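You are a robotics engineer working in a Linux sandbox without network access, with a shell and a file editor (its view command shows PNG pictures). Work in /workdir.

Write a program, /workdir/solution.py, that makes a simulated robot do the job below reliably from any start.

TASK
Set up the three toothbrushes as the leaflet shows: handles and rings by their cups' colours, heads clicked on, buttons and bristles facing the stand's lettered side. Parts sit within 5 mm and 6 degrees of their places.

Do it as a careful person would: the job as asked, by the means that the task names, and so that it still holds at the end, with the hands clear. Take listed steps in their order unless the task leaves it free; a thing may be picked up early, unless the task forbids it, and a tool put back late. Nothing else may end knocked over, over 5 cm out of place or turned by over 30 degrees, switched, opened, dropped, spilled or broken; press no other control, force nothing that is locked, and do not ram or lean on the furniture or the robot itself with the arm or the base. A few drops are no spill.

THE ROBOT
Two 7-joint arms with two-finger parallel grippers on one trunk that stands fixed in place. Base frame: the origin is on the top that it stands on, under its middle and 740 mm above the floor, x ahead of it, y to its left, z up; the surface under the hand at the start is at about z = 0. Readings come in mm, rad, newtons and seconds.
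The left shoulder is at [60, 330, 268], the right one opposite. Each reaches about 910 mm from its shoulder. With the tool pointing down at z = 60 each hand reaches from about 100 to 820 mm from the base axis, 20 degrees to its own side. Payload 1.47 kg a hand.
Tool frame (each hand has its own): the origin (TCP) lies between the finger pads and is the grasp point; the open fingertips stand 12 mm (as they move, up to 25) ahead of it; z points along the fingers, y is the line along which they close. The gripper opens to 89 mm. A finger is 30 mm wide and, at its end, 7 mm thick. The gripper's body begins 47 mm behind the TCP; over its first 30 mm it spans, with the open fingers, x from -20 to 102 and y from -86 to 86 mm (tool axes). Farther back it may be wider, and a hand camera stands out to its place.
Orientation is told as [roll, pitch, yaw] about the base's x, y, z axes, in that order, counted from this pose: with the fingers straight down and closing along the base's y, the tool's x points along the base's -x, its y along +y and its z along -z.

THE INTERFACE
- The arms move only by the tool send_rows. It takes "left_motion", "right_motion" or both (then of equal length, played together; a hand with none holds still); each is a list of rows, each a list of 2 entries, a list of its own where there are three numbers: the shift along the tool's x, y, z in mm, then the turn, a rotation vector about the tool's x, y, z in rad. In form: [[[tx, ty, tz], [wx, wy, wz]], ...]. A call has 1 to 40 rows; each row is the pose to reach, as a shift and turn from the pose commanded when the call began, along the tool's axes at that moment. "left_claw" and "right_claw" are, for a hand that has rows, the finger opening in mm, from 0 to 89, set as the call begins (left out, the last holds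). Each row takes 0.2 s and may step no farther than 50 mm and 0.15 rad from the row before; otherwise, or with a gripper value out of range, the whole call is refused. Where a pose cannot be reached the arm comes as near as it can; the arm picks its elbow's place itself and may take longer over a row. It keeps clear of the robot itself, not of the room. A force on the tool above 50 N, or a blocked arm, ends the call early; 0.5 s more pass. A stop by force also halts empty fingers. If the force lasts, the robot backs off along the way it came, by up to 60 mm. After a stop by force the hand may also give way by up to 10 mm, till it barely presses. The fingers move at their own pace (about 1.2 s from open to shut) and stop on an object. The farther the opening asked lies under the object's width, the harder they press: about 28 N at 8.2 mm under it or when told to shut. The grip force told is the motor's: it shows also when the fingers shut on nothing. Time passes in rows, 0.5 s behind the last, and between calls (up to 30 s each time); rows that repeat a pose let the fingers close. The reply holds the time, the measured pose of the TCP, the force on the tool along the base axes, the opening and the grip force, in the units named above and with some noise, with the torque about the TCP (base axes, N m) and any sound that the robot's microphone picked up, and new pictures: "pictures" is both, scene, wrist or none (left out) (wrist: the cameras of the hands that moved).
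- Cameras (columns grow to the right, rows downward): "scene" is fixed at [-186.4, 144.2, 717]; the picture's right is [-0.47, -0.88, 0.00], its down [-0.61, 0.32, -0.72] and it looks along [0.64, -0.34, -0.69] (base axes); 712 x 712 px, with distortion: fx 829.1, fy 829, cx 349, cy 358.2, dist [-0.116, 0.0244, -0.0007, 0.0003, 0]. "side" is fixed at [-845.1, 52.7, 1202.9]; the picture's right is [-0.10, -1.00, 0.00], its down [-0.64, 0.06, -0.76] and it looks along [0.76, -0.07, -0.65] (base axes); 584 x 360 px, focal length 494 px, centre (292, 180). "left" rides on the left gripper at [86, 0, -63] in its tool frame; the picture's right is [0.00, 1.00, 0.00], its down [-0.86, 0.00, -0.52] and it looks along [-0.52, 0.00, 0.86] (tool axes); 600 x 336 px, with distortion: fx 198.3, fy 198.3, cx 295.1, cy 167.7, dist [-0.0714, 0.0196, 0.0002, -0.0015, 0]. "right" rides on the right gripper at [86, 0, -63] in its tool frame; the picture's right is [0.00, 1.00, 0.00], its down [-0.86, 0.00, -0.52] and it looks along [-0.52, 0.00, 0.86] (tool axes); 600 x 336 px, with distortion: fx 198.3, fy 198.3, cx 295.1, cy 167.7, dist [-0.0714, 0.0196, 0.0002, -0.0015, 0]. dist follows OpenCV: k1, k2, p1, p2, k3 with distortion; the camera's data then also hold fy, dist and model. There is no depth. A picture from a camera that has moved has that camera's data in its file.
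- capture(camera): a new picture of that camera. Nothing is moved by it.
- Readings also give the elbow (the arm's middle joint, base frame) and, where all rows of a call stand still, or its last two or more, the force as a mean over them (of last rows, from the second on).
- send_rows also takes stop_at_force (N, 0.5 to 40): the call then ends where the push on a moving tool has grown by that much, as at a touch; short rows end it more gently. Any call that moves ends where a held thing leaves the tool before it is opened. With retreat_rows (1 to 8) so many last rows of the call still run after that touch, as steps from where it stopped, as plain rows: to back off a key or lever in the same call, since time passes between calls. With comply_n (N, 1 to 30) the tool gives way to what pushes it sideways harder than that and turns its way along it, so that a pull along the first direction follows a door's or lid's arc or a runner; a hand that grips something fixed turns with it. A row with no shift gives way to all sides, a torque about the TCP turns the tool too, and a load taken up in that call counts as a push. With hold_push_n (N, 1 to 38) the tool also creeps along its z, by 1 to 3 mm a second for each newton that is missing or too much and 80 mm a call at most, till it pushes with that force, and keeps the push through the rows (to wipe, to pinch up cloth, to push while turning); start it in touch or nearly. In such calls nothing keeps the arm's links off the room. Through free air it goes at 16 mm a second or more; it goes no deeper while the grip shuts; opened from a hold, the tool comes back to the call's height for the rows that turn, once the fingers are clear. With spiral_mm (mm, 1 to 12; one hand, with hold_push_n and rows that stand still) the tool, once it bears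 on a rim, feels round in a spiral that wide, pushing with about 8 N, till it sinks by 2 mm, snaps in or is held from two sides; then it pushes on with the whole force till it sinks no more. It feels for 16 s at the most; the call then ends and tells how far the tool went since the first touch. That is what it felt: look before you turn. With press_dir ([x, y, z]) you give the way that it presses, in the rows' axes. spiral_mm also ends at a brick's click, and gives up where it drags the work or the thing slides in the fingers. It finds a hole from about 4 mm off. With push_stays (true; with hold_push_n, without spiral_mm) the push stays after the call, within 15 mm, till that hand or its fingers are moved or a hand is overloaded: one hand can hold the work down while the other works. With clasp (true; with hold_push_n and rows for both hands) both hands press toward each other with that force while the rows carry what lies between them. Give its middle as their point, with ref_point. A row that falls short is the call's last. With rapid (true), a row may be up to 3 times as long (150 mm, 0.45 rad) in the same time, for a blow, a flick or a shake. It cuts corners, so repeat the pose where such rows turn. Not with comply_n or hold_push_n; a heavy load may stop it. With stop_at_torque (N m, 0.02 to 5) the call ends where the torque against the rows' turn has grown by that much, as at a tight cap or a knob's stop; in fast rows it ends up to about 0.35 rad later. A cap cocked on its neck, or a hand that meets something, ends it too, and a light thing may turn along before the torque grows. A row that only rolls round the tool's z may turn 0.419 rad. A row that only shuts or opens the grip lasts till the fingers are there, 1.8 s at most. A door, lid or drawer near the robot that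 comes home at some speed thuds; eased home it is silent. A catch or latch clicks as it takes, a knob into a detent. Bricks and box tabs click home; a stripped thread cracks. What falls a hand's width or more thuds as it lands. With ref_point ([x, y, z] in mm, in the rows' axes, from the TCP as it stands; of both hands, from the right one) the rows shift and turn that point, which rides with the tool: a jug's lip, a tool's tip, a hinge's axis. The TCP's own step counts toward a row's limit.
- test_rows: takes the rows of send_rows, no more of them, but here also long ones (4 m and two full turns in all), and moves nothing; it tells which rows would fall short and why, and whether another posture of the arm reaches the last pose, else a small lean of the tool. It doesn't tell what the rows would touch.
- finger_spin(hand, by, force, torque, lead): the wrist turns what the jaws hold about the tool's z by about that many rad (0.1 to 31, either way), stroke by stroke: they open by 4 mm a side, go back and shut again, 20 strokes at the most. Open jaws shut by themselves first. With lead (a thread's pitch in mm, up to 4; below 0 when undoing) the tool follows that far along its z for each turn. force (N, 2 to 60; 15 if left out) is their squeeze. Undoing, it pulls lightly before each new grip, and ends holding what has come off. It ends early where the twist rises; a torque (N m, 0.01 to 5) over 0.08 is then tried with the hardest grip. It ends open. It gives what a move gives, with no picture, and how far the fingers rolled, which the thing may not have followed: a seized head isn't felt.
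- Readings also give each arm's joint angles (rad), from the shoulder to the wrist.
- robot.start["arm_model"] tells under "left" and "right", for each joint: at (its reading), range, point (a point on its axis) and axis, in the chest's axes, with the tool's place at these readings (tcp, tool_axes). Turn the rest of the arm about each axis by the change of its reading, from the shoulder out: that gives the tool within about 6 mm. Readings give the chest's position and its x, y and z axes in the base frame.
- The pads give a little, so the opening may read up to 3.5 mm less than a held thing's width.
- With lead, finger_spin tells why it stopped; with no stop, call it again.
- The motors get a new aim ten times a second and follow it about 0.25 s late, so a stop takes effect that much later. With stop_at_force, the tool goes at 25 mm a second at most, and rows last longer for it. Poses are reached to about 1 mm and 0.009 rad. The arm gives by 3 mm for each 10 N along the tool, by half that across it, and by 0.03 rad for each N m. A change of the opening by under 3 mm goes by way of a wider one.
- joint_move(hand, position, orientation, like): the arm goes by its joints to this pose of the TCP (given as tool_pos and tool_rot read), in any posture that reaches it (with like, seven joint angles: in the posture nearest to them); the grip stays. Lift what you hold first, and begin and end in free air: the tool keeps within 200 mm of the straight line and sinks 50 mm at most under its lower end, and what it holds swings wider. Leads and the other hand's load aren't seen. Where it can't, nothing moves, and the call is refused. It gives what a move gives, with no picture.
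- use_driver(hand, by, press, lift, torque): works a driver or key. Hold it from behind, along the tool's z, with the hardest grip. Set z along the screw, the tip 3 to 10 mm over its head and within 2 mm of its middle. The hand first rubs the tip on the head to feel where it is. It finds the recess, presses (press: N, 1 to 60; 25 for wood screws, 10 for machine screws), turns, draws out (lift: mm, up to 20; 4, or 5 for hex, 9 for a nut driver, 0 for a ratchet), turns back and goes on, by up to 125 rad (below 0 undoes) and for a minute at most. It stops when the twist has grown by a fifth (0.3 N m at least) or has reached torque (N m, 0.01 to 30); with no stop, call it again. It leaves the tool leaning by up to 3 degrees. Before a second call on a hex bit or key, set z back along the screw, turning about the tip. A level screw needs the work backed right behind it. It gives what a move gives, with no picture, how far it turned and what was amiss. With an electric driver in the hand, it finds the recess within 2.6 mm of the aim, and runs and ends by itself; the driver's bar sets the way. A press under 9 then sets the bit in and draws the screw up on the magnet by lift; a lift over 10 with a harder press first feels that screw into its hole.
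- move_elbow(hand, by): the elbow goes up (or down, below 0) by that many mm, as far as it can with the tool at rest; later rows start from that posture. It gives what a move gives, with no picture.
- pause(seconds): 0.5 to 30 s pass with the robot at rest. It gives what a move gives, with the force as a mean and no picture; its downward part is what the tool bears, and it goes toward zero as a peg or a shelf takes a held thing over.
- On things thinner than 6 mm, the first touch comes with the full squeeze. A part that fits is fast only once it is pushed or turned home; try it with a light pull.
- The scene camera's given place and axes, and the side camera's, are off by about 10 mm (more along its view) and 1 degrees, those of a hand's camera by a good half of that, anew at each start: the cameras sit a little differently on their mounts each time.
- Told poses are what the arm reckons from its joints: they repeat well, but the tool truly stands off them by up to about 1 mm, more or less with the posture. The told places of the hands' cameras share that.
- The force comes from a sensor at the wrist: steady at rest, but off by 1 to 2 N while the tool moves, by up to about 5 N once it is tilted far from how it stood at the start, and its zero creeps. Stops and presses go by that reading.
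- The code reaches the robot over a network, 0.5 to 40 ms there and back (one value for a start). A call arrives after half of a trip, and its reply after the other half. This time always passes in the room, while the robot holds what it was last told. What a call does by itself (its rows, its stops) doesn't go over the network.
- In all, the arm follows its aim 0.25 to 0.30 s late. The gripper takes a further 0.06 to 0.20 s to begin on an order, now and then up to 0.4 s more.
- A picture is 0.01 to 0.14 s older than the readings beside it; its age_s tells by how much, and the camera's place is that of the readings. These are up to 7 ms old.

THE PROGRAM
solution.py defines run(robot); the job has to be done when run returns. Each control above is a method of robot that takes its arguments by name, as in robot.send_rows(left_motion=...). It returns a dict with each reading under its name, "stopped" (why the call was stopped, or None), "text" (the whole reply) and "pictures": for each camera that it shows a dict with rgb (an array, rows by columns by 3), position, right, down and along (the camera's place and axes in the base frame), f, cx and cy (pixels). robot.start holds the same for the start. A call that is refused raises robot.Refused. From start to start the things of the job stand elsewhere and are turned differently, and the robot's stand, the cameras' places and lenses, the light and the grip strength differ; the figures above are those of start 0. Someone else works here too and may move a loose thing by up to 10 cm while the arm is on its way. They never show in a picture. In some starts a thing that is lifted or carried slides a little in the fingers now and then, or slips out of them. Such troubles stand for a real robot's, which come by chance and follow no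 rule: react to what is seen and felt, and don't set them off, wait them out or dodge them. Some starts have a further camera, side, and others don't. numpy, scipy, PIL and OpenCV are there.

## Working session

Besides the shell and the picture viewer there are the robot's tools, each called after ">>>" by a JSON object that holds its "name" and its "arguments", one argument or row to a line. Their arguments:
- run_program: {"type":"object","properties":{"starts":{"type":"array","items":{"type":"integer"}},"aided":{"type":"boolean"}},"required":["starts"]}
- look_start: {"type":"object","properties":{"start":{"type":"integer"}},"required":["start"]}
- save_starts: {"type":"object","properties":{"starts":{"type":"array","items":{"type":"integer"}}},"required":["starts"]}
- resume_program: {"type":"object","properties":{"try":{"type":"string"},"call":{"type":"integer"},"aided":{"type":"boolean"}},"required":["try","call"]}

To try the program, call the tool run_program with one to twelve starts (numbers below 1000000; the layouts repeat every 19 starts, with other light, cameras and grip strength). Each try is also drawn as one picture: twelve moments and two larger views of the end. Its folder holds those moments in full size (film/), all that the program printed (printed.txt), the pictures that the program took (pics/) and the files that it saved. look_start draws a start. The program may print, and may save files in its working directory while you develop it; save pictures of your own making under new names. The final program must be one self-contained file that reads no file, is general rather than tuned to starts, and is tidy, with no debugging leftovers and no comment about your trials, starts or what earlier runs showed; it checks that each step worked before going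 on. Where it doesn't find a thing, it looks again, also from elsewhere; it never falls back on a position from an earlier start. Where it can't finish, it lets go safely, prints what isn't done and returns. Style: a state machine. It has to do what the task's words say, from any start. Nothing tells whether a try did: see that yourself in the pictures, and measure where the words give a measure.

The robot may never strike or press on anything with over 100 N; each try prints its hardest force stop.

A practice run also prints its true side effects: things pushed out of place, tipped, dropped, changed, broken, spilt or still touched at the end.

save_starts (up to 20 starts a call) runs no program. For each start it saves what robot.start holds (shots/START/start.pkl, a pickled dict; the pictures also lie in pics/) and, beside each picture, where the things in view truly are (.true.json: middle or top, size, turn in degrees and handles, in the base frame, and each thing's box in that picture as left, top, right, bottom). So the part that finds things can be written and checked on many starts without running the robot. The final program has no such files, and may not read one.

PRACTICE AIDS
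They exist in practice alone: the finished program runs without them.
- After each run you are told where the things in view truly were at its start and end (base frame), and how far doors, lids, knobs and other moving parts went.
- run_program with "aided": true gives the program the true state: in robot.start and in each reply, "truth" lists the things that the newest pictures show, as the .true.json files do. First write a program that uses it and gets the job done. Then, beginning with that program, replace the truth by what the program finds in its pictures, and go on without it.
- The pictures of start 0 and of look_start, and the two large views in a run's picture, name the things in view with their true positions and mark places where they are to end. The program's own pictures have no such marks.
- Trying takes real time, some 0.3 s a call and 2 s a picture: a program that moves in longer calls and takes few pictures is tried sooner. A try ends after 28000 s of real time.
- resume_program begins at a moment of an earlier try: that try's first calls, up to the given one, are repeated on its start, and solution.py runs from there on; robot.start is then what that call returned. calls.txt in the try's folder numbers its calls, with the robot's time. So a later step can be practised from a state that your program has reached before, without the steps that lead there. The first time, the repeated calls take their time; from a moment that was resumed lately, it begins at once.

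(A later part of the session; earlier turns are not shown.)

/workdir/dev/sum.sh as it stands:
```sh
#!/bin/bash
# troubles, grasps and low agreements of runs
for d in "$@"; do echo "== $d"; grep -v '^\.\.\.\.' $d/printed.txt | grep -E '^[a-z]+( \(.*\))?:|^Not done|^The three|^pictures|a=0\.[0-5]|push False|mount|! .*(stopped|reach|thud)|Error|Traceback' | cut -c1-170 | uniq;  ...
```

>>> {"name": "run_program", "arguments": {
  "starts": [5,8,18,4,19,20,21,22,23,24,25,26],
  "aided": true
}}

```text
start 5: the program ran to its end; ended at 1239 s after 903 calls; force stops 0; side effects: none; picture: runs/024_start5/film.png
truly, at the start (base frame, mm): charging stand middle [286.0, -102.0, 17.0], turned 17.0 degrees; pink toothbrush handle middle [127.0, 148.0, 88.0], turned -15.0 degrees; pink ring middle [206.0, -258.0, 4.0], turned -79.0 degrees; yellow toothbrush handle middle [177.0, 99.0, 88.0], turned -70.0 degrees; yellow ring middle [213.0, 35.0, 4.0], turned -40.0 degrees; teal toothbrush handle middle [78.0, 198.0, 88.0], turned -35.0 degrees; teal ring middle [130.0, -168.0, 4.0], turned 131.0 degrees; brush head middle [451.0, -178.0, 52.0], turned -65.0 degrees; brush head middle [494.0, -221.0, 52.0], turned -30.0 degrees; brush head middle [537.0, -263.0, 52.0], turned -10.0 degrees; leaflet middle [522.0, 35.0, 133.0], turned -38.0 degrees
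truly, at the end (base frame, mm): charging stand middle [286.0, -102.0, 17.0], turned 17.0 degrees; pink toothbrush handle middle [212.0, -118.0, 91.0], turned 17.0 degrees; pink ring middle [212.0, -118.0, 150.0], turned -19.0 degrees; yellow toothbrush handle middle [285.0, -96.0, 91.0], turned 15.0 degrees; yellow ring middle [285.0, -97.0, 150.0], turned 23.0 degrees; teal toothbrush handle middle [357.0, -75.0, 91.0], turned 17.0 degrees; teal ring middle [356.0, -75.0, 150.0], turned -36.0 degrees; brush head middle [286.0, -98.0, 194.0], turned 18.0 degrees; brush head middle [357.0, -76.0, 194.0], turned 17.0 degrees; brush head middle [212.0, -119.0, 194.0], turned 17.0 degrees; leaflet middle [522.0, 35.0, 133.0], turned -38.0 degrees
re set up.
................................................................................................................................................................................................................................................................................................................................................................................................................................................................................................................................................................................................................................................................................................................................................................................................................................................................................................................................................................................................................................................................................................................................................................................................................................................................................................................................................................................................................................................................................................................................................................................................................................................................................................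..................................................................................................................................................................................................................................................................................................................................................................................................................................................................................................................................................................................................................................................................................................................................................................................................................................................
pictures 88 troubles 6 done 9 drops 2

start 8: the program ran to its end; ended at 614 s after 425 calls; force stops 0; side effects: none; picture: runs/024_start8/film.png
truly, at the start (base frame, mm): charging stand middle [345.0, 186.0, 17.0], turned -179.0 degrees; pink toothbrush handle middle [395.0, 415.0, 88.0], turned -60.0 degrees; pink ring middle [207.0, 81.0, 4.0], turned 34.0 degrees; yellow toothbrush handle middle [395.0, 345.0, 88.0], turned -115.0 degrees; yellow ring middle [235.0, 339.0, 4.0], turned 31.0 degrees; teal toothbrush handle middle [395.0, 485.0, 88.0], turned -80.0 degrees; teal ring middle [151.0, 182.0, 4.0], turned 45.0 degrees; brush head middle [393.0, -44.0, 52.0], turned -110.0 degrees; brush head middle [393.0, -105.0, 52.0], turned -75.0 degrees; brush head middle [394.0, -166.0, 52.0], turned -55.0 degrees; leaflet middle [590.0, -25.0, 133.0], turned -90.0 degrees
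truly, at the end (base frame, mm): charging stand middle [345.0, 186.0, 17.0], turned -179.0 degrees; pink toothbrush handle middle [421.0, 180.0, 91.0], turned -178.0 degrees; pink ring middle [421.0, 180.0, 150.0], turned -76.0 degrees; yellow toothbrush handle middle [345.0, 179.0, 91.0], turned -180.0 degrees; yellow ring middle [344.0, 179.0, 150.0], turned -32.0 degrees; teal toothbrush handle middle [268.0, 178.0, 91.0], turned 179.0 degrees; teal ring middle [268.0, 177.0, 150.0], turned 16.0 degrees; brush head middle [345.0, 181.0, 194.0], turned -178.0 degrees; brush head middle [421.0, 182.0, 194.0], turned 180.0 degrees; brush head middle [269.0, 179.0, 194.0], turned -179.0 degrees
re set up.
...................................................................................................................................................................................................................................................................................................................................................................................................................................................................................................................................................................................................................................................................................................................................................................................................................................................................................................................................................................................................................................................................................................................................................................................................................................................................................................................................................................................................................................................................................................................................................................................................................................................................................................................................................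...............................................................................................................................................................................................................................................................................................................................................................................................................................................................................................................................................................................................................................................................................................................................................................................................
pictures 53 troubles 1 done 9 drops 0

start 18: the program ran to its end; ended at 668 s after 432 calls; force stops 0; side effects: none; picture: runs/024_start18/film.png
truly, at the start (base frame, mm): charging stand middle [385.0, -90.0, 17.0], turned -132.0 degrees; pink toothbrush handle middle [445.0, 165.0, 88.0], turned -60.0 degrees; pink ring middle [268.0, -295.0, 4.0], turned -164.0 degrees; yellow toothbrush handle middle [445.0, 95.0, 88.0], turned -115.0 degrees; yellow ring middle [256.0, 102.0, 4.0], turned -172.0 degrees; teal toothbrush handle middle [445.0, 235.0, 88.0], turned -80.0 degrees; teal ring middle [211.0, -21.0, 4.0], turned -96.0 degrees; brush head middle [443.0, -294.0, 52.0], turned -110.0 degrees; brush head middle [443.0, -355.0, 52.0], turned -75.0 degrees; brush head middle [444.0, -416.0, 52.0], turned -55.0 degrees; leaflet middle [651.0, -262.0, 133.0], turned -93.0 degrees
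truly, at the end (base frame, mm): charging stand middle [385.0, -90.0, 17.0], turned -132.0 degrees; pink toothbrush handle middle [440.0, -38.0, 91.0], turned -131.0 degrees; pink ring middle [440.0, -38.0, 150.0], turned 94.0 degrees; yellow toothbrush handle middle [390.0, -95.0, 91.0], turned -131.0 degrees; yellow ring middle [390.0, -95.0, 150.0], turned 145.0 degrees; teal toothbrush handle middle [339.0, -151.0, 91.0], turned -133.0 degrees; teal ring middle [339.0, -151.0, 150.0], turned -39.0 degrees; brush head middle [388.0, -94.0, 194.0], turned -132.0 degrees; brush head middle [338.0, -150.0, 194.0], turned -131.0 degrees; brush head middle [439.0, -37.0, 194.0], turned -132.0 degrees; leaflet middle [651.0, -262.0, 133.0], turned -93.0 degrees
re set up.
.................................................................................................................................................................................................................................................................................................................................................................................................................................................................................................................................................................................................................................................................................................................................................................................................................................................................................................................................................................................................................................................................................................................................................................................................................................................................................................................................................................................................................................................................................................................................................................................................................................................................................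.................................................................................................................................................................................................................................................................................................................................................................................................................................................................................................................................................................................................................................................................................................................................................................................................................................................................
pictures 50 troubles 0 done 9 drops 0

start 4: the program ran to its end; ended at 1129 s after 780 calls; force stops 0; side effects: none; picture: runs/024_start4/film.png
truly, at the start (base frame, mm): charging stand middle [424.0, 255.0, 17.0], turned -151.0 degrees; pink toothbrush handle middle [445.0, 465.0, 88.0], turned -60.0 degrees; pink ring middle [245.0, 181.0, 4.0], turned -178.0 degrees; yellow toothbrush handle middle [445.0, 395.0, 88.0], turned -115.0 degrees; yellow ring middle [294.0, 392.0, 4.0], turned -30.0 degrees; teal toothbrush handle middle [445.0, 535.0, 88.0], turned -80.0 degrees; teal ring middle [168.0, 267.0, 4.0], turned -50.0 degrees; brush head middle [443.0, 6.0, 52.0], turned -110.0 degrees; brush head middle [443.0, -55.0, 52.0], turned -75.0 degrees; brush head middle [444.0, -116.0, 52.0], turned -55.0 degrees; leaflet middle [655.0, 114.0, 133.0], turned -90.0 degrees
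truly, at the end (base frame, mm): charging stand middle [424.0, 255.0, 17.0], turned -151.0 degrees; pink toothbrush handle middle [494.0, 287.0, 91.0], turned -150.0 degrees; pink ring middle [494.0, 287.0, 150.0], turned -140.0 degrees; yellow toothbrush handle middle [426.0, 249.0, 91.0], turned -152.0 degrees; yellow ring middle [426.0, 250.0, 150.0], turned 71.0 degrees; teal toothbrush handle middle [361.0, 213.0, 91.0], turned -150.0 degrees; teal ring middle [362.0, 213.0, 150.0], turned -161.0 degrees; brush head middle [493.0, 288.0, 194.0], turned -152.0 degrees; brush head middle [361.0, 214.0, 194.0], turned -151.0 degrees; brush head middle [426.0, 251.0, 194.0], turned -151.0 degrees
re set up.
...............................................................................................................................................................................................................................................................................................................................................................................................................................................................................................................................................................................................................................................................................................................................................................................................................................................................................................................................................................................................................................................................................................................................................................................................................................................................................................................................................................................................................................................................................................................................................................................................................................................................................................................................................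...................................................................................................................................................................................................................................................................................................................................................................................................................................................................................................................................................................................................................................................................................................................................................................................................
pictures 86 troubles 5 done 9 drops 2

start 19: the program ran to its end; ended at 1307 s after 962 calls; force stops 0; side effects: tb pink ring on the floor; picture: runs/024_start19/film.png
truly, at the start (base frame, mm): charging stand middle [430.0, -117.0, 17.0], turned -99.0 degrees; pink toothbrush handle middle [269.0, 78.0, 88.0], turned -15.0 degrees; pink ring middle [511.0, -245.0, 4.0], turned -56.0 degrees; yellow toothbrush handle middle [318.0, 28.0, 88.0], turned -70.0 degrees; yellow ring middle [228.0, -176.0, 4.0], turned -40.0 degrees; teal toothbrush handle middle [219.0, 127.0, 88.0], turned -35.0 degrees; teal ring middle [257.0, -235.0, 4.0], turned -79.0 degrees; brush head middle [592.0, -248.0, 52.0], turned -65.0 degrees; brush head middle [636.0, -291.0, 52.0], turned -30.0 degrees; brush head middle [678.0, -334.0, 52.0], turned -10.0 degrees; leaflet middle [642.0, 26.0, 133.0], turned -45.0 degrees
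truly, at the end (base frame, mm): charging stand middle [449.0, -114.0, 17.0], turned -111.0 degrees; pink toothbrush handle middle [482.0, -45.0, 91.0], turned -116.0 degrees; pink ring middle [1144.0, -571.0, -736.0], turned -172.0 degrees; yellow toothbrush handle middle [454.0, -116.0, 91.0], turned -112.0 degrees; yellow ring middle [454.0, -116.0, 150.0], turned 173.0 degrees; teal toothbrush handle middle [427.0, -187.0, 91.0], turned -116.0 degrees; teal ring middle [427.0, -187.0, 150.0], turned 129.0 degrees; brush head middle [453.0, -115.0, 194.0], turned -112.0 degrees; brush head middle [480.0, -45.0, 194.0], turned -103.0 degrees; brush head middle [426.0, -186.0, 194.0], turned -104.0 degrees
k handle.
......................................................................................................................................................................................................................................................................................................................................................................................................................................................................................................................................................................................................................................................................................................................................................................................................................................................................................................................................................................................................................................................................................................................................................................................................................................................................................................................................................................................................................................................................................................................................................................................................................................................................................................................................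............................................................................................................................................................................................................................................................................................................................................................................................................................................................................................................................................................................................................................................................................................................................................................................................................
pictures 114 troubles 2 done 8 drops 3

start 20: the program ran to its end; ended at 735 s after 496 calls; force stops 0; side effects: none; picture: runs/024_start20/film.png
truly, at the start (base frame, mm): charging stand middle [407.0, -133.0, 17.0], turned -80.0 degrees; pink toothbrush handle middle [445.0, 165.0, 88.0], turned -60.0 degrees; pink ring middle [305.0, -241.0, 4.0], turned 166.0 degrees; yellow toothbrush handle middle [445.0, 95.0, 88.0], turned -115.0 degrees; yellow ring middle [361.0, 84.0, 4.0], turned 60.0 degrees; teal toothbrush handle middle [445.0, 235.0, 88.0], turned -80.0 degrees; teal ring middle [266.0, -74.0, 4.0], turned 54.0 degrees; brush head middle [443.0, -294.0, 52.0], turned -110.0 degrees; brush head middle [443.0, -355.0, 52.0], turned -75.0 degrees; brush head middle [444.0, -416.0, 52.0], turned -55.0 degrees; leaflet middle [619.0, -85.0, 133.0], turned -90.0 degrees
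truly, at the end (base frame, mm): charging stand middle [407.0, -133.0, 17.0], turned -80.0 degrees; pink toothbrush handle middle [399.0, -56.0, 91.0], turned -79.0 degrees; pink ring middle [400.0, -56.0, 150.0], turned -70.0 degrees; yellow toothbrush handle middle [413.0, -132.0, 91.0], turned -81.0 degrees; yellow ring middle [414.0, -132.0, 150.0], turned 28.0 degrees; teal toothbrush handle middle [427.0, -206.0, 91.0], turned -81.0 degrees; teal ring middle [426.0, -206.0, 150.0], turned -135.0 degrees; brush head middle [412.0, -132.0, 194.0], turned -79.0 degrees; brush head middle [398.0, -56.0, 194.0], turned -80.0 degrees; brush head middle [425.0, -206.0, 194.0], turned -80.0 degrees
re set up.
................................................................................................................................................................................................................................................................................................................................................................................................................................................................................................................................................................................................................................................................................................................................................................................................................................................................................................................................................................................................................................................................................................................................................................................................................................................................................................................................................................................................................................................................................................................................................................................................................................................................................................................................................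..................................................................................................................................................................................................................................................................................................................................................................................................................................................................................................................................................................................................................................................................................................................................................................................................
pictures 61 troubles 1 done 9 drops 0

start 21: the program ran to its end; ended at 640 s after 423 calls; force stops 0; side effects: none; picture: runs/024_start21/film.png
truly, at the start (base frame, mm): charging stand middle [375.0, -178.0, 17.0], turned 109.0 degrees; pink toothbrush handle middle [269.0, 78.0, 88.0], turned -15.0 degrees; pink ring middle [451.0, -356.0, 4.0], turned 159.0 degrees; yellow toothbrush handle middle [318.0, 28.0, 88.0], turned -70.0 degrees; yellow ring middle [202.0, -184.0, 4.0], turned -162.0 degrees; teal toothbrush handle middle [219.0, 127.0, 88.0], turned -35.0 degrees; teal ring middle [317.0, -313.0, 4.0], turned 131.0 degrees; brush head middle [592.0, -248.0, 52.0], turned -65.0 degrees; brush head middle [636.0, -291.0, 52.0], turned -30.0 degrees; brush head middle [678.0, -334.0, 52.0], turned -10.0 degrees; leaflet middle [622.0, -42.0, 133.0], turned -41.0 degrees
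truly, at the end (base frame, mm): charging stand middle [375.0, -178.0, 17.0], turned 109.0 degrees; pink toothbrush handle middle [395.0, -252.0, 91.0], turned 110.0 degrees; pink ring middle [395.0, -253.0, 150.0], turned -129.0 degrees; yellow toothbrush handle middle [369.0, -181.0, 91.0], turned 110.0 degrees; yellow ring middle [370.0, -181.0, 150.0], turned -36.0 degrees; teal toothbrush handle middle [345.0, -109.0, 91.0], turned 110.0 degrees; teal ring middle [345.0, -108.0, 150.0], turned 6.0 degrees; brush head middle [397.0, -252.0, 194.0], turned 110.0 degrees; brush head middle [346.0, -108.0, 194.0], turned 109.0 degrees; brush head middle [371.0, -180.0, 194.0], turned 109.0 degrees
re set up.
..............................................................................................................................................................................................................................................................................................................................................................................................................................................................................................................................................................................................................................................................................................................................................................................................................................................................................................................................................................................................................................................................................................................................................................................................................................................................................................................................................................................................................................................................................................................................................................................................................................................................................................................................................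....................................................................................................................................................................................................................................................................................................................................................................................................................................................................................................................................................................................................................................................................................................................................................................................................
pictures 54 troubles 1 done 9 drops 0

start 22: the program ran to its end; ended at 680 s after 467 calls; force stops 0; side effects: none; picture: runs/024_start22/film.png
truly, at the start (base frame, mm): charging stand middle [414.0, -88.0, 17.0], turned -98.0 degrees; pink toothbrush handle middle [445.0, 165.0, 88.0], turned -60.0 degrees; pink ring middle [293.0, -169.0, 4.0], turned -138.0 degrees; yellow toothbrush handle middle [445.0, 95.0, 88.0], turned -115.0 degrees; yellow ring middle [304.0, 93.0, 4.0], turned -102.0 degrees; teal toothbrush handle middle [445.0, 235.0, 88.0], turned -80.0 degrees; teal ring middle [228.0, -68.0, 4.0], turned -14.0 degrees; brush head middle [443.0, -294.0, 52.0], turned -110.0 degrees; brush head middle [443.0, -355.0, 52.0], turned -75.0 degrees; brush head middle [444.0, -416.0, 52.0], turned -55.0 degrees; leaflet middle [640.0, -225.0, 133.0], turned -83.0 degrees
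truly, at the end (base frame, mm): charging stand middle [414.0, -88.0, 17.0], turned -98.0 degrees; pink toothbrush handle middle [445.0, 165.0, 88.0], turned -60.0 degrees; pink ring middle [293.0, -169.0, 4.0], turned -138.0 degrees; yellow toothbrush handle middle [421.0, -90.0, 91.0], turned -99.0 degrees; yellow ring middle [304.0, 93.0, 4.0], turned -102.0 degrees; teal toothbrush handle middle [445.0, 235.0, 88.0], turned -80.0 degrees; teal ring middle [228.0, -68.0, 4.0], turned -14.0 degrees; brush head middle [443.0, -294.0, 52.0], turned -110.0 degrees; brush head middle [443.0, -355.0, 52.0], turned -75.0 degrees; brush head middle [444.0, -416.0, 52.0], turned -55.0 degrees; leaflet middle [640.0, -225.0, 133.0], turned -83.0 degrees
l handle.
..............................................................................................................................................................................................................................................................................................................................................................................................................................................................................................................................................................................................................................................................................................................................................................................................................................................................................................................................................................................................................................................................................................................................................................................................................................................................................................................................................................................................................................................................................................................................................................................................................................................................................................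....................................................................................................................................................................................................................................................................................................................................................................................................................................................................................................................................................................................................................................................................................................................................................................................................................................................
pictures 78 troubles 12 done 0 drops 0

start 23: the program ran to its end; ended at 838 s after 584 calls; force stops 0; side effects: none; picture: runs/024_start23/film.png
truly, at the start (base frame, mm): charging stand middle [424.0, 255.0, 17.0], turned -151.0 degrees; pink toothbrush handle middle [445.0, 465.0, 88.0], turned -60.0 degrees; pink ring middle [245.0, 181.0, 4.0], turned -178.0 degrees; yellow toothbrush handle middle [445.0, 395.0, 88.0], turned -115.0 degrees; yellow ring middle [294.0, 392.0, 4.0], turned -30.0 degrees; teal toothbrush handle middle [445.0, 535.0, 88.0], turned -80.0 degrees; teal ring middle [168.0, 267.0, 4.0], turned -50.0 degrees; brush head middle [443.0, 6.0, 52.0], turned -110.0 degrees; brush head middle [443.0, -55.0, 52.0], turned -75.0 degrees; brush head middle [444.0, -116.0, 52.0], turned -55.0 degrees; leaflet middle [655.0, 114.0, 133.0], turned -90.0 degrees
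truly, at the end (base frame, mm): charging stand middle [424.0, 255.0, 17.0], turned -151.0 degrees; pink toothbrush handle middle [303.0, -50.0, 83.0], turned -100.0 degrees; pink ring middle [303.0, -50.0, 142.0], turned -91.0 degrees; yellow toothbrush handle middle [427.0, 249.0, 91.0], turned -152.0 degrees; yellow ring middle [427.0, 249.0, 150.0], turned -115.0 degrees; teal toothbrush handle middle [361.0, 213.0, 91.0], turned -150.0 degrees; teal ring middle [361.0, 212.0, 150.0], turned 12.0 degrees; brush head middle [426.0, 251.0, 194.0], turned -151.0 degrees; brush head middle [301.0, -49.0, 188.0], turned -103.0 degrees; brush head middle [444.0, -116.0, 52.0], turned -55.0 degrees
l handle.
..................................................................................................................................................................................................................................................................................................................................................................................................................................................................................................................................................................................................................................................................................................................................................................................................................................................................................................................................................................................................................................................................................................................................................................................................................................................................................................................................................................................................................................................................................................................................................................................................................................................................................................................................................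................................................................................................................................................................................................................................................................................................................................................................................................................................................................................................................................................................................................................................................................................................................................................................................................
pictures 70 troubles 12 done 6 drops 0

start 24: the program ran to its end; ended at 326 s after 233 calls; force stops 0; side effects: pressed on utility wall east with the arm or base; picture: runs/024_start24/film.png
truly, at the start (base frame, mm): charging stand middle [286.0, -102.0, 17.0], turned 17.0 degrees; pink toothbrush handle middle [127.0, 148.0, 88.0], turned -15.0 degrees; pink ring middle [206.0, -258.0, 4.0], turned -79.0 degrees; yellow toothbrush handle middle [177.0, 99.0, 88.0], turned -70.0 degrees; yellow ring middle [213.0, 35.0, 4.0], turned -40.0 degrees; teal toothbrush handle middle [78.0, 198.0, 88.0], turned -35.0 degrees; teal ring middle [130.0, -168.0, 4.0], turned 131.0 degrees; brush head middle [451.0, -177.0, 52.0], turned -65.0 degrees; brush head middle [494.0, -221.0, 52.0], turned -30.0 degrees; brush head middle [537.0, -263.0, 52.0], turned -10.0 degrees; leaflet middle [522.0, 35.0, 133.0], turned -38.0 degrees
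truly, at the end (base frame, mm): charging stand middle [286.0, -102.0, 17.0], turned 17.0 degrees; pink toothbrush handle middle [127.0, 148.0, 88.0], turned -15.0 degrees; pink ring middle [206.0, -258.0, 4.0], turned -79.0 degrees; yellow toothbrush handle middle [285.0, -96.0, 91.0], turned 15.0 degrees; yellow ring middle [213.0, 35.0, 4.0], turned -40.0 degrees; teal toothbrush handle middle [78.0, 198.0, 88.0], turned -35.0 degrees; teal ring middle [130.0, -168.0, 4.0], turned 131.0 degrees; brush head middle [451.0, -177.0, 52.0], turned -65.0 degrees; brush head middle [494.0, -221.0, 52.0], turned -30.0 degrees; brush head middle [537.0, -263.0, 52.0], turned -10.0 degrees; leaflet middle [522.0, 35.0, 133.0], turned -38.0 degrees
l handle.
....................................................................................................................................................................................................................................................................................................................................................................................................................................................................................................................................................................................................................................................................................................................................................................................................................................................................................................................................................................................................................................................................................................................................................................................................................................................................................................................................................................................................................................................................................................................................................................................................................................................................................................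..............................................................................................................................................................................................................................................................................................................................................................................................................................................................................................................................................................................................................................................................................................................................................................................................................................................
pictures 22 troubles 12 done 1 drops 0

start 25: the program ran to its end; ended at 756 s after 521 calls; force stops 0; side effects: none; picture: runs/024_start25/film.png
truly, at the start (base frame, mm): charging stand middle [331.0, -74.0, 17.0], turned -74.0 degrees; pink toothbrush handle middle [163.0, 113.0, 88.0], turned -15.0 degrees; pink ring middle [234.0, -151.0, 4.0], turned -110.0 degrees; yellow toothbrush handle middle [212.0, 64.0, 88.0], turned -70.0 degrees; yellow ring middle [120.0, -207.0, 4.0], turned 0.0 degrees; teal toothbrush handle middle [113.0, 163.0, 88.0], turned -35.0 degrees; teal ring middle [243.0, -211.0, 4.0], turned 102.0 degrees; brush head middle [486.0, -213.0, 52.0], turned -65.0 degrees; brush head middle [529.0, -256.0, 52.0], turned -30.0 degrees; brush head middle [572.0, -299.0, 52.0], turned -10.0 degrees; leaflet middle [540.0, 43.0, 133.0], turned -43.0 degrees
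truly, at the end (base frame, mm): charging stand middle [331.0, -74.0, 17.0], turned -74.0 degrees; pink toothbrush handle middle [315.0, 0.0, 91.0], turned -73.0 degrees; pink ring middle [316.0, 0.0, 150.0], turned 120.0 degrees; yellow toothbrush handle middle [337.0, -73.0, 91.0], turned -74.0 degrees; yellow ring middle [337.0, -73.0, 150.0], turned 113.0 degrees; teal toothbrush handle middle [358.0, -146.0, 91.0], turned -73.0 degrees; teal ring middle [358.0, -146.0, 150.0], turned -7.0 degrees; brush head middle [335.0, -74.0, 194.0], turned -73.0 degrees; brush head middle [314.0, 0.0, 194.0], turned -74.0 degrees; brush head middle [356.0, -146.0, 194.0], turned -74.0 degrees; leaflet middle [540.0, 43.0, 133.0], turned -43.0 degrees
re set up.
................................................................................................................................................................................................................................................................................................................................................................................................................................................................................................................................................................................................................................................................................................................................................................................................................................................................................................................................................................................................................................................................................................................................................................................................................................................................................................................................................................................................................................................................................................................................................................................................................................................................................................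..................................................................................................................................................................................................................................................................................................................................................................................................................................................................................................................................................................................................................................................................................................................................................................................................................................................
pictures 64 troubles 1 done 9 drops 0

start 26: the program ran to its end; ended at 743 s after 1663 calls; force stops 0; side effects: none; picture: runs/024_start26/film.png
truly, at the start (base frame, mm): charging stand middle [408.0, -119.0, 17.0], turned 104.0 degrees; pink toothbrush handle middle [269.0, 78.0, 88.0], turned -15.0 degrees; pink ring middle [527.0, -245.0, 4.0], turned 104.0 degrees; yellow toothbrush handle middle [318.0, 28.0, 88.0], turned -70.0 degrees; yellow ring middle [260.0, -155.0, 4.0], turned 125.0 degrees; teal toothbrush handle middle [219.0, 127.0, 88.0], turned -35.0 degrees; teal ring middle [342.0, -274.0, 4.0], turned -29.0 degrees; brush head middle [592.0, -248.0, 52.0], turned -65.0 degrees; brush head middle [636.0, -291.0, 52.0], turned -30.0 degrees; brush head middle [678.0, -334.0, 52.0], turned -10.0 degrees; leaflet middle [574.0, 33.0, 133.0], turned -43.0 degrees
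truly, at the end (base frame, mm): charging stand middle [408.0, -119.0, 17.0], turned 104.0 degrees; pink toothbrush handle middle [420.0, -195.0, 91.0], turned 105.0 degrees; pink ring middle [420.0, -195.0, 150.0], turned 70.0 degrees; yellow toothbrush handle middle [402.0, -120.0, 91.0], turned 104.0 degrees; yellow ring middle [403.0, -120.0, 150.0], turned -46.0 degrees; teal toothbrush handle middle [383.0, -47.0, 91.0], turned 106.0 degrees; teal ring middle [383.0, -47.0, 150.0], turned -139.0 degrees; brush head middle [150.0, -149.0, 40.0], turned 139.0 degrees; brush head middle [636.0, -291.0, 52.0], turned -30.0 degrees; brush head middle [678.0, -334.0, 52.0], turned -10.0 degrees
l handle.
...................................................................................................................................................................................................................................................................................................................................................................................................................................................................................................................................................................................................................................................................................................................................................................................................................................................................................................................................................................................................................................................................................................................................................................................................................................................................................................................................................................................................................................................................................................................................................................................................................................................................................................................................................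...............................................................................................................................................................................................................................................................................................................................................................................................................................................................................................................................................................................................................................................................................................................................................................................................
pictures 54 troubles 12 done 6 drops 1
```

```bash
cd /workdir; bash dev/sum.sh runs/024_start{22,23,24,26} | grep -v -E 'a=0\.[0-5]|^pictures' | cut -c1-170
```

```text
== runs/024_start22
    mount left [-1.7  1.1  8.2] [0.  0.3 0.2]
    mount right [-1.4 -1.3  1.9] [-0.4  0.4  0.2]
locate (yellow handle): it can't be measured
Not done: yellow handle, pink handle, teal handle, yellow ring, pink ring, teal ring, head for the yellow handle, head for the pink handle, head for the teal handle.
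== runs/024_start23
    mount left [-0.6 -3.8 -1. ] [-0.2  0.1  0. ]
    mount right [-3.   0.5  4.4] [ 0.6  0.7 -0.6]
    push False [ 2.1 -0.2 -4. ] gap 11.2
place (head for the pink handle): its place isn't in sight
pick (pink handle): the fingers met something on the way down
place (pink handle): there is no way to its place
pick (pink handle): the fingers met something on the way down
Not done: pink handle, head for the pink handle, head for the teal handle.
== runs/024_start24
    mount left [2.3 6.4 4.4] [0.6 0.5 0.3]
    mount right [  1.3  -0.9 -13.9] [0.  0.1 0.2]
      ! 201.7 stopped in row 4 (left hand): the arm was blocked (forearm on something outside); the commanded pose is now the measured
locate (pink handle): stopped in row 4 (left hand): the arm was blocked (forearm on something outside); the commanded pose is now the measured one
      ! 212.3 stopped in row 7 (left hand): the arm was blocked (forearm on something outside); the commanded pose is now the measured
locate (pink handle): stopped in row 7 (left hand): the arm was blocked (forearm on something outside); the commanded pose is now the measured one
      ! 223.0 stopped in row 8 (left hand): the arm was blocked (forearm on something outside); the commanded pose is now the measured
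locate (pink handle): stopped in row 8 (left hand): the arm was blocked (forearm on something outside); the commanded pose is now the measured one
      ! 232.7 stopped in row 8 (left hand): the arm was blocked (forearm on something outside); the commanded pose is now the measured
locate (pink handle): stopped in row 8 (left hand): the arm was blocked (forearm on something outside); the commanded pose is now the measured one
      ! 242.7 stopped in row 6 (left hand): the arm was blocked (forearm on something outside); the commanded pose is now the measured
locate (pink handle): stopped in row 6 (left hand): the arm was blocked (forearm on something outside); the commanded pose is now the measured one
      ! 252.4 stopped in row 8 (left hand): the arm was blocked (forearm on something outside); the commanded pose is now the measured
locate (pink handle): stopped in row 8 (left hand): the arm was blocked (forearm on something outside); the commanded pose is now the measured one
      ! 263.2 stopped in row 6 (left hand): the arm was blocked (forearm on something outside); the commanded pose is now the measured
locate (pink handle): stopped in row 6 (left hand): the arm was blocked (forearm on something outside); the commanded pose is now the measured one
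      ! 274.0 stopped in row 8 (left hand): the arm was blocked (forearm on something outside); the commanded pose is now the measured
locate (pink handle): stopped in row 8 (left hand): the arm was blocked (forearm on something outside); the commanded pose is now the measured one
      ! 284.9 stopped in row 8 (left hand): the arm was blocked (forearm on something outside); the commanded pose is now the measured
locate (pink handle): stopped in row 8 (left hand): the arm was blocked (forearm on something outside); the commanded pose is now the measured one
      ! 295.1 stopped in row 8 (left hand): the arm was blocked (forearm on something outside); the commanded pose is now the measured
locate (pink handle): stopped in row 8 (left hand): the arm was blocked (forearm on something outside); the commanded pose is now the measured one
      ! 307.6 stopped in row 7 (left hand): the arm was blocked; the commanded pose is now the measured one
locate (pink handle): stopped in row 7 (left hand): the arm was blocked; the commanded pose is now the measured one
      ! 316.9 stopped in row 6 (left hand): the arm was blocked; the commanded pose is now the measured one
locate (pink handle): stopped in row 6 (left hand): the arm was blocked; the commanded pose is now the measured one
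Not done: pink handle, teal handle, yellow ring, pink ring, teal ring, head for the yellow handle, head for the pink handle, head for the teal handle.
== runs/024_start26
    mount left [-3.3 -0.5  2.9] [-0.1  0.6  0.4]
    mount right [-1.8 -1.6  9.4] [0.1 0.7 0.4]
      ! 442.9 heard: thud stopped in row 8 (right hand): the held thing left the tool; the commanded pose is now the measured one
place (head for the yellow handle): stopped in row 8 (right hand): the held thing left the tool; the commanded pose is now the measured one
pick (head for the yellow handle): the fingers met something on the way down
pick (head for the yellow handle): the fingers didn't close on it
      ! 633.8 left hand out of reach, approached as far as the arm can: row 4 (row 4: the arm would meet the other arm; short by 0.0 m
pick (head for the yellow handle): the left hand fell short of its aim
      ! 647.2 left hand out of reach, approached as far as the arm can: row 4 (row 4: the arm would meet the other arm; short by 0.0 m
pick (head for the yellow handle): the left hand fell short of its aim
      ! 660.6 left hand out of reach, approached as far as the arm can: row 4 (row 4: the arm would meet the other arm; short by 0.0 m
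pick (head for the yellow handle): the left hand fell short of its aim
      ! 673.8 left hand out of reach, approached as far as the arm can: row 4 (row 4: the arm would meet the other arm; short by 0.0 m
pick (head for the yellow handle): the left hand fell short of its aim
      ! 686.7 left hand out of reach, approached as far as the arm can: row 4 (row 4: the arm would meet the other arm; short by 0.0 m
pick (head for the yellow handle): the left hand fell short of its aim
      ! 699.9 left hand out of reach, approached as far as the arm can: row 4 (row 4: the arm would meet the other arm; short by 0.0 m
pick (head for the yellow handle): the left hand fell short of its aim
      ! 713.0 left hand out of reach, approached as far as the arm can: row 4 (row 4: the arm would meet the other arm; short by 0.0 m
pick (head for the yellow handle): the left hand fell short of its aim
      ! 726.3 left hand out of reach, approached as far as the arm can: row 4 (row 4: the arm would meet the other arm; short by 0.0 m
pick (head for the yellow handle): the left hand fell short of its aim
      ! 739.3 left hand out of reach, approached as far as the arm can: row 4 (row 4: the arm would meet the other arm; short by 0.0 m
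pick (head for the yellow handle): the left hand fell short of its aim
Not done: head for the yellow handle, head for the pink handle, head for the teal handle.
```

```bash
cd /workdir && grep -v '^\.\.\.\.' runs/024_start22/printed.txt | cut -c1-150 | head -48
```

```text
[0s/0] survey 
[31s/56] calibrate 
    mount left [-1.7  1.1  8.2] [0.  0.3 0.2]
    mount right [-1.4 -1.3  1.9] [-0.4  0.4  0.2]
    stand [414.8 -88.4   0. ] -98.4 ('pink', 'yellow', 'teal')
    parts [446, 94, 5] [445, 166, 5] [446, 236, 5] [304, 95, 0] [293, -169, 0] [226, -68, 0] [445, -295, 12] [444, -355, 12] [444, -415, 12]
[79s/210] locate yellow handle
    #14 yellow handle STANDING a=1.00 d=[-0.6  2.5  0. ] err [0.7 0.8 0.2] yaw 24.9 tilt 0.4/0
    #14 yellow handle STANDING+ a=1.00 d=[-0.5  1.   0.1] err [0.5 1.1 0.2] yaw 1.6 tilt 0.9/0
[112s/238] pick yellow handle
    hover right [-20.   0.] 130.0 roll -1.61 unreachable 0
    #15 yellow handle STANDING a=0.90 d=[-2.1 -0.4  0. ] err [-1.4  0.8  0.3] yaw 1.5 tilt 0.9/0
[148s/284] place yellow handle
    #16 yellow handle GRIPPED+ a=0.87 d=[1.  0.6 0.3] err [-1.1  0.4  0.4] yaw 0.7 tilt 1.0/1
    grip [-0.6  1.  -0.3] [ 0.5  0.7 -0.7] err [-1.1  0.4  0.4] yaw 0.7 tilt 1.0/1
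    push True [0.  0.2 0.3] gap 23.5
[168s/318] inspect yellow handle
    #17 yellow handle IN_CUP a=0.90 d=[-0.  -0.1  0. ] err [-0.9  0.2  0. ] yaw 0.9 tilt 0.2/0
    seated True right askew [0.0, 0.0] False
[171s/322] locate yellow handle
    #18 yellow handle STANDING a=0.88 d=[-0.3 -0.7  0. ] err [-1.1 -0.2  0.1] yaw 0.9 tilt 0.2/0
    #19 yellow handle STANDING a=0.88 d=[-0.2  1.3 -0. ] err [-1.5  0.9  0.1] yaw 0.9 tilt 0.2/0
    #20 yellow handle STANDING a=0.92 d=[ 0.1 -1.1 -0.1] err [-1.4  0.   0. ] yaw 0.9 tilt 0.1/0
    #21 yellow handle STANDING a=0.87 d=[ 0.5  0.7 -0. ] err [-0.9  0.5 -0. ] yaw 0.9 tilt 0.2/0
    #22 yellow handle STANDING a=0.92 d=[-0.9 -0.2 -0. ] err [-1.5  0.2 -0.1] yaw 0.9 tilt 0.3/0
locate (yellow handle): it can't be measured
[202s/368] recover yellow handle
[208s/375] locate yellow handle
    #23 yellow handle STANDING a=0.90 d=[-0.  -1.1  0. ] err [-1.4 -0.3 -0. ] yaw 0.9 tilt 0.4/0
    #24 yellow handle STANDING a=0.90 d=[ 0.2  1.7 -0. ] err [-1.5  1.1 -0. ] yaw 0.9 tilt 0.2/0
    #25 yellow handle STANDING a=0.92 d=[ 0.1 -1.9 -0. ] err [-1.4 -0.5 -0.1] yaw 0.9 tilt 0.3/0
    #26 yellow handle STANDING a=0.87 d=[ 0.9  0.6 -0. ] err [-0.8 -0.1 -0.1] yaw 0.9 tilt 0.0/0
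    #27 yellow handle STANDING a=0.92 d=[-1.1  0.6 -0. ] err [-1.6  0.3 -0.2] yaw 0.8 tilt 0.2/0
locate (yellow handle): it can't be measured
[245s/424] recover yellow handle
[250s/430] locate yellow handle
    #28 yellow handle STANDING a=0.88 d=[ 0.4 -0.7  0. ] err [-1.1 -0.1 -0.1] yaw 0.9 tilt 0.3/0
    #29 yellow handle STANDING a=0.92 d=[-0.3  1.5 -0. ] err [-1.6  1.1 -0.2] yaw 0.9 tilt 0.2/0
    #30 yellow handle STANDING a=0.90 d=[-0.1 -1.8 -0.1] err [-1.7 -0.3 -0.2] yaw 0.9 tilt 0.1/0
    #31 yellow handle STANDING a=0.88 d=[ 1.1  1.  -0. ] err [-0.8  0.5 -0.2] yaw 0.9 tilt 0.1/0
    #32 yellow handle STANDING a=0.92 d=[-1.1 -0.4 -0. ] err [-1.6  0.1 -0.3] yaw 0.9 tilt 0.2/0
locate (yellow handle): it can't be measured
[288s/478] recover yellow handle
[293s/482] locate yellow handle
    #33 yellow handle STANDING a=0.92 d=[ 0.5 -0.9  0. ] err [-0.9 -0.3 -0.2] yaw 0.9 tilt 0.4/0
    #34 yellow handle STANDING a=0.90 d=[-0.5  1.9 -0. ] err [-1.6  1.2 -0.3] yaw 0.9 tilt 0.1/0
    #35 yellow handle STANDING a=0.92 d=[ 0.2 -1.8 -0. ] err [-1.3 -0.4 -0.3] yaw 0.9 tilt 0.3/0
    #36 yellow handle STANDING a=0.87 d=[ 0.4  0.7 -0. ] err [-1.   0.1 -0.3] yaw 0.9 tilt 0.1/0
```

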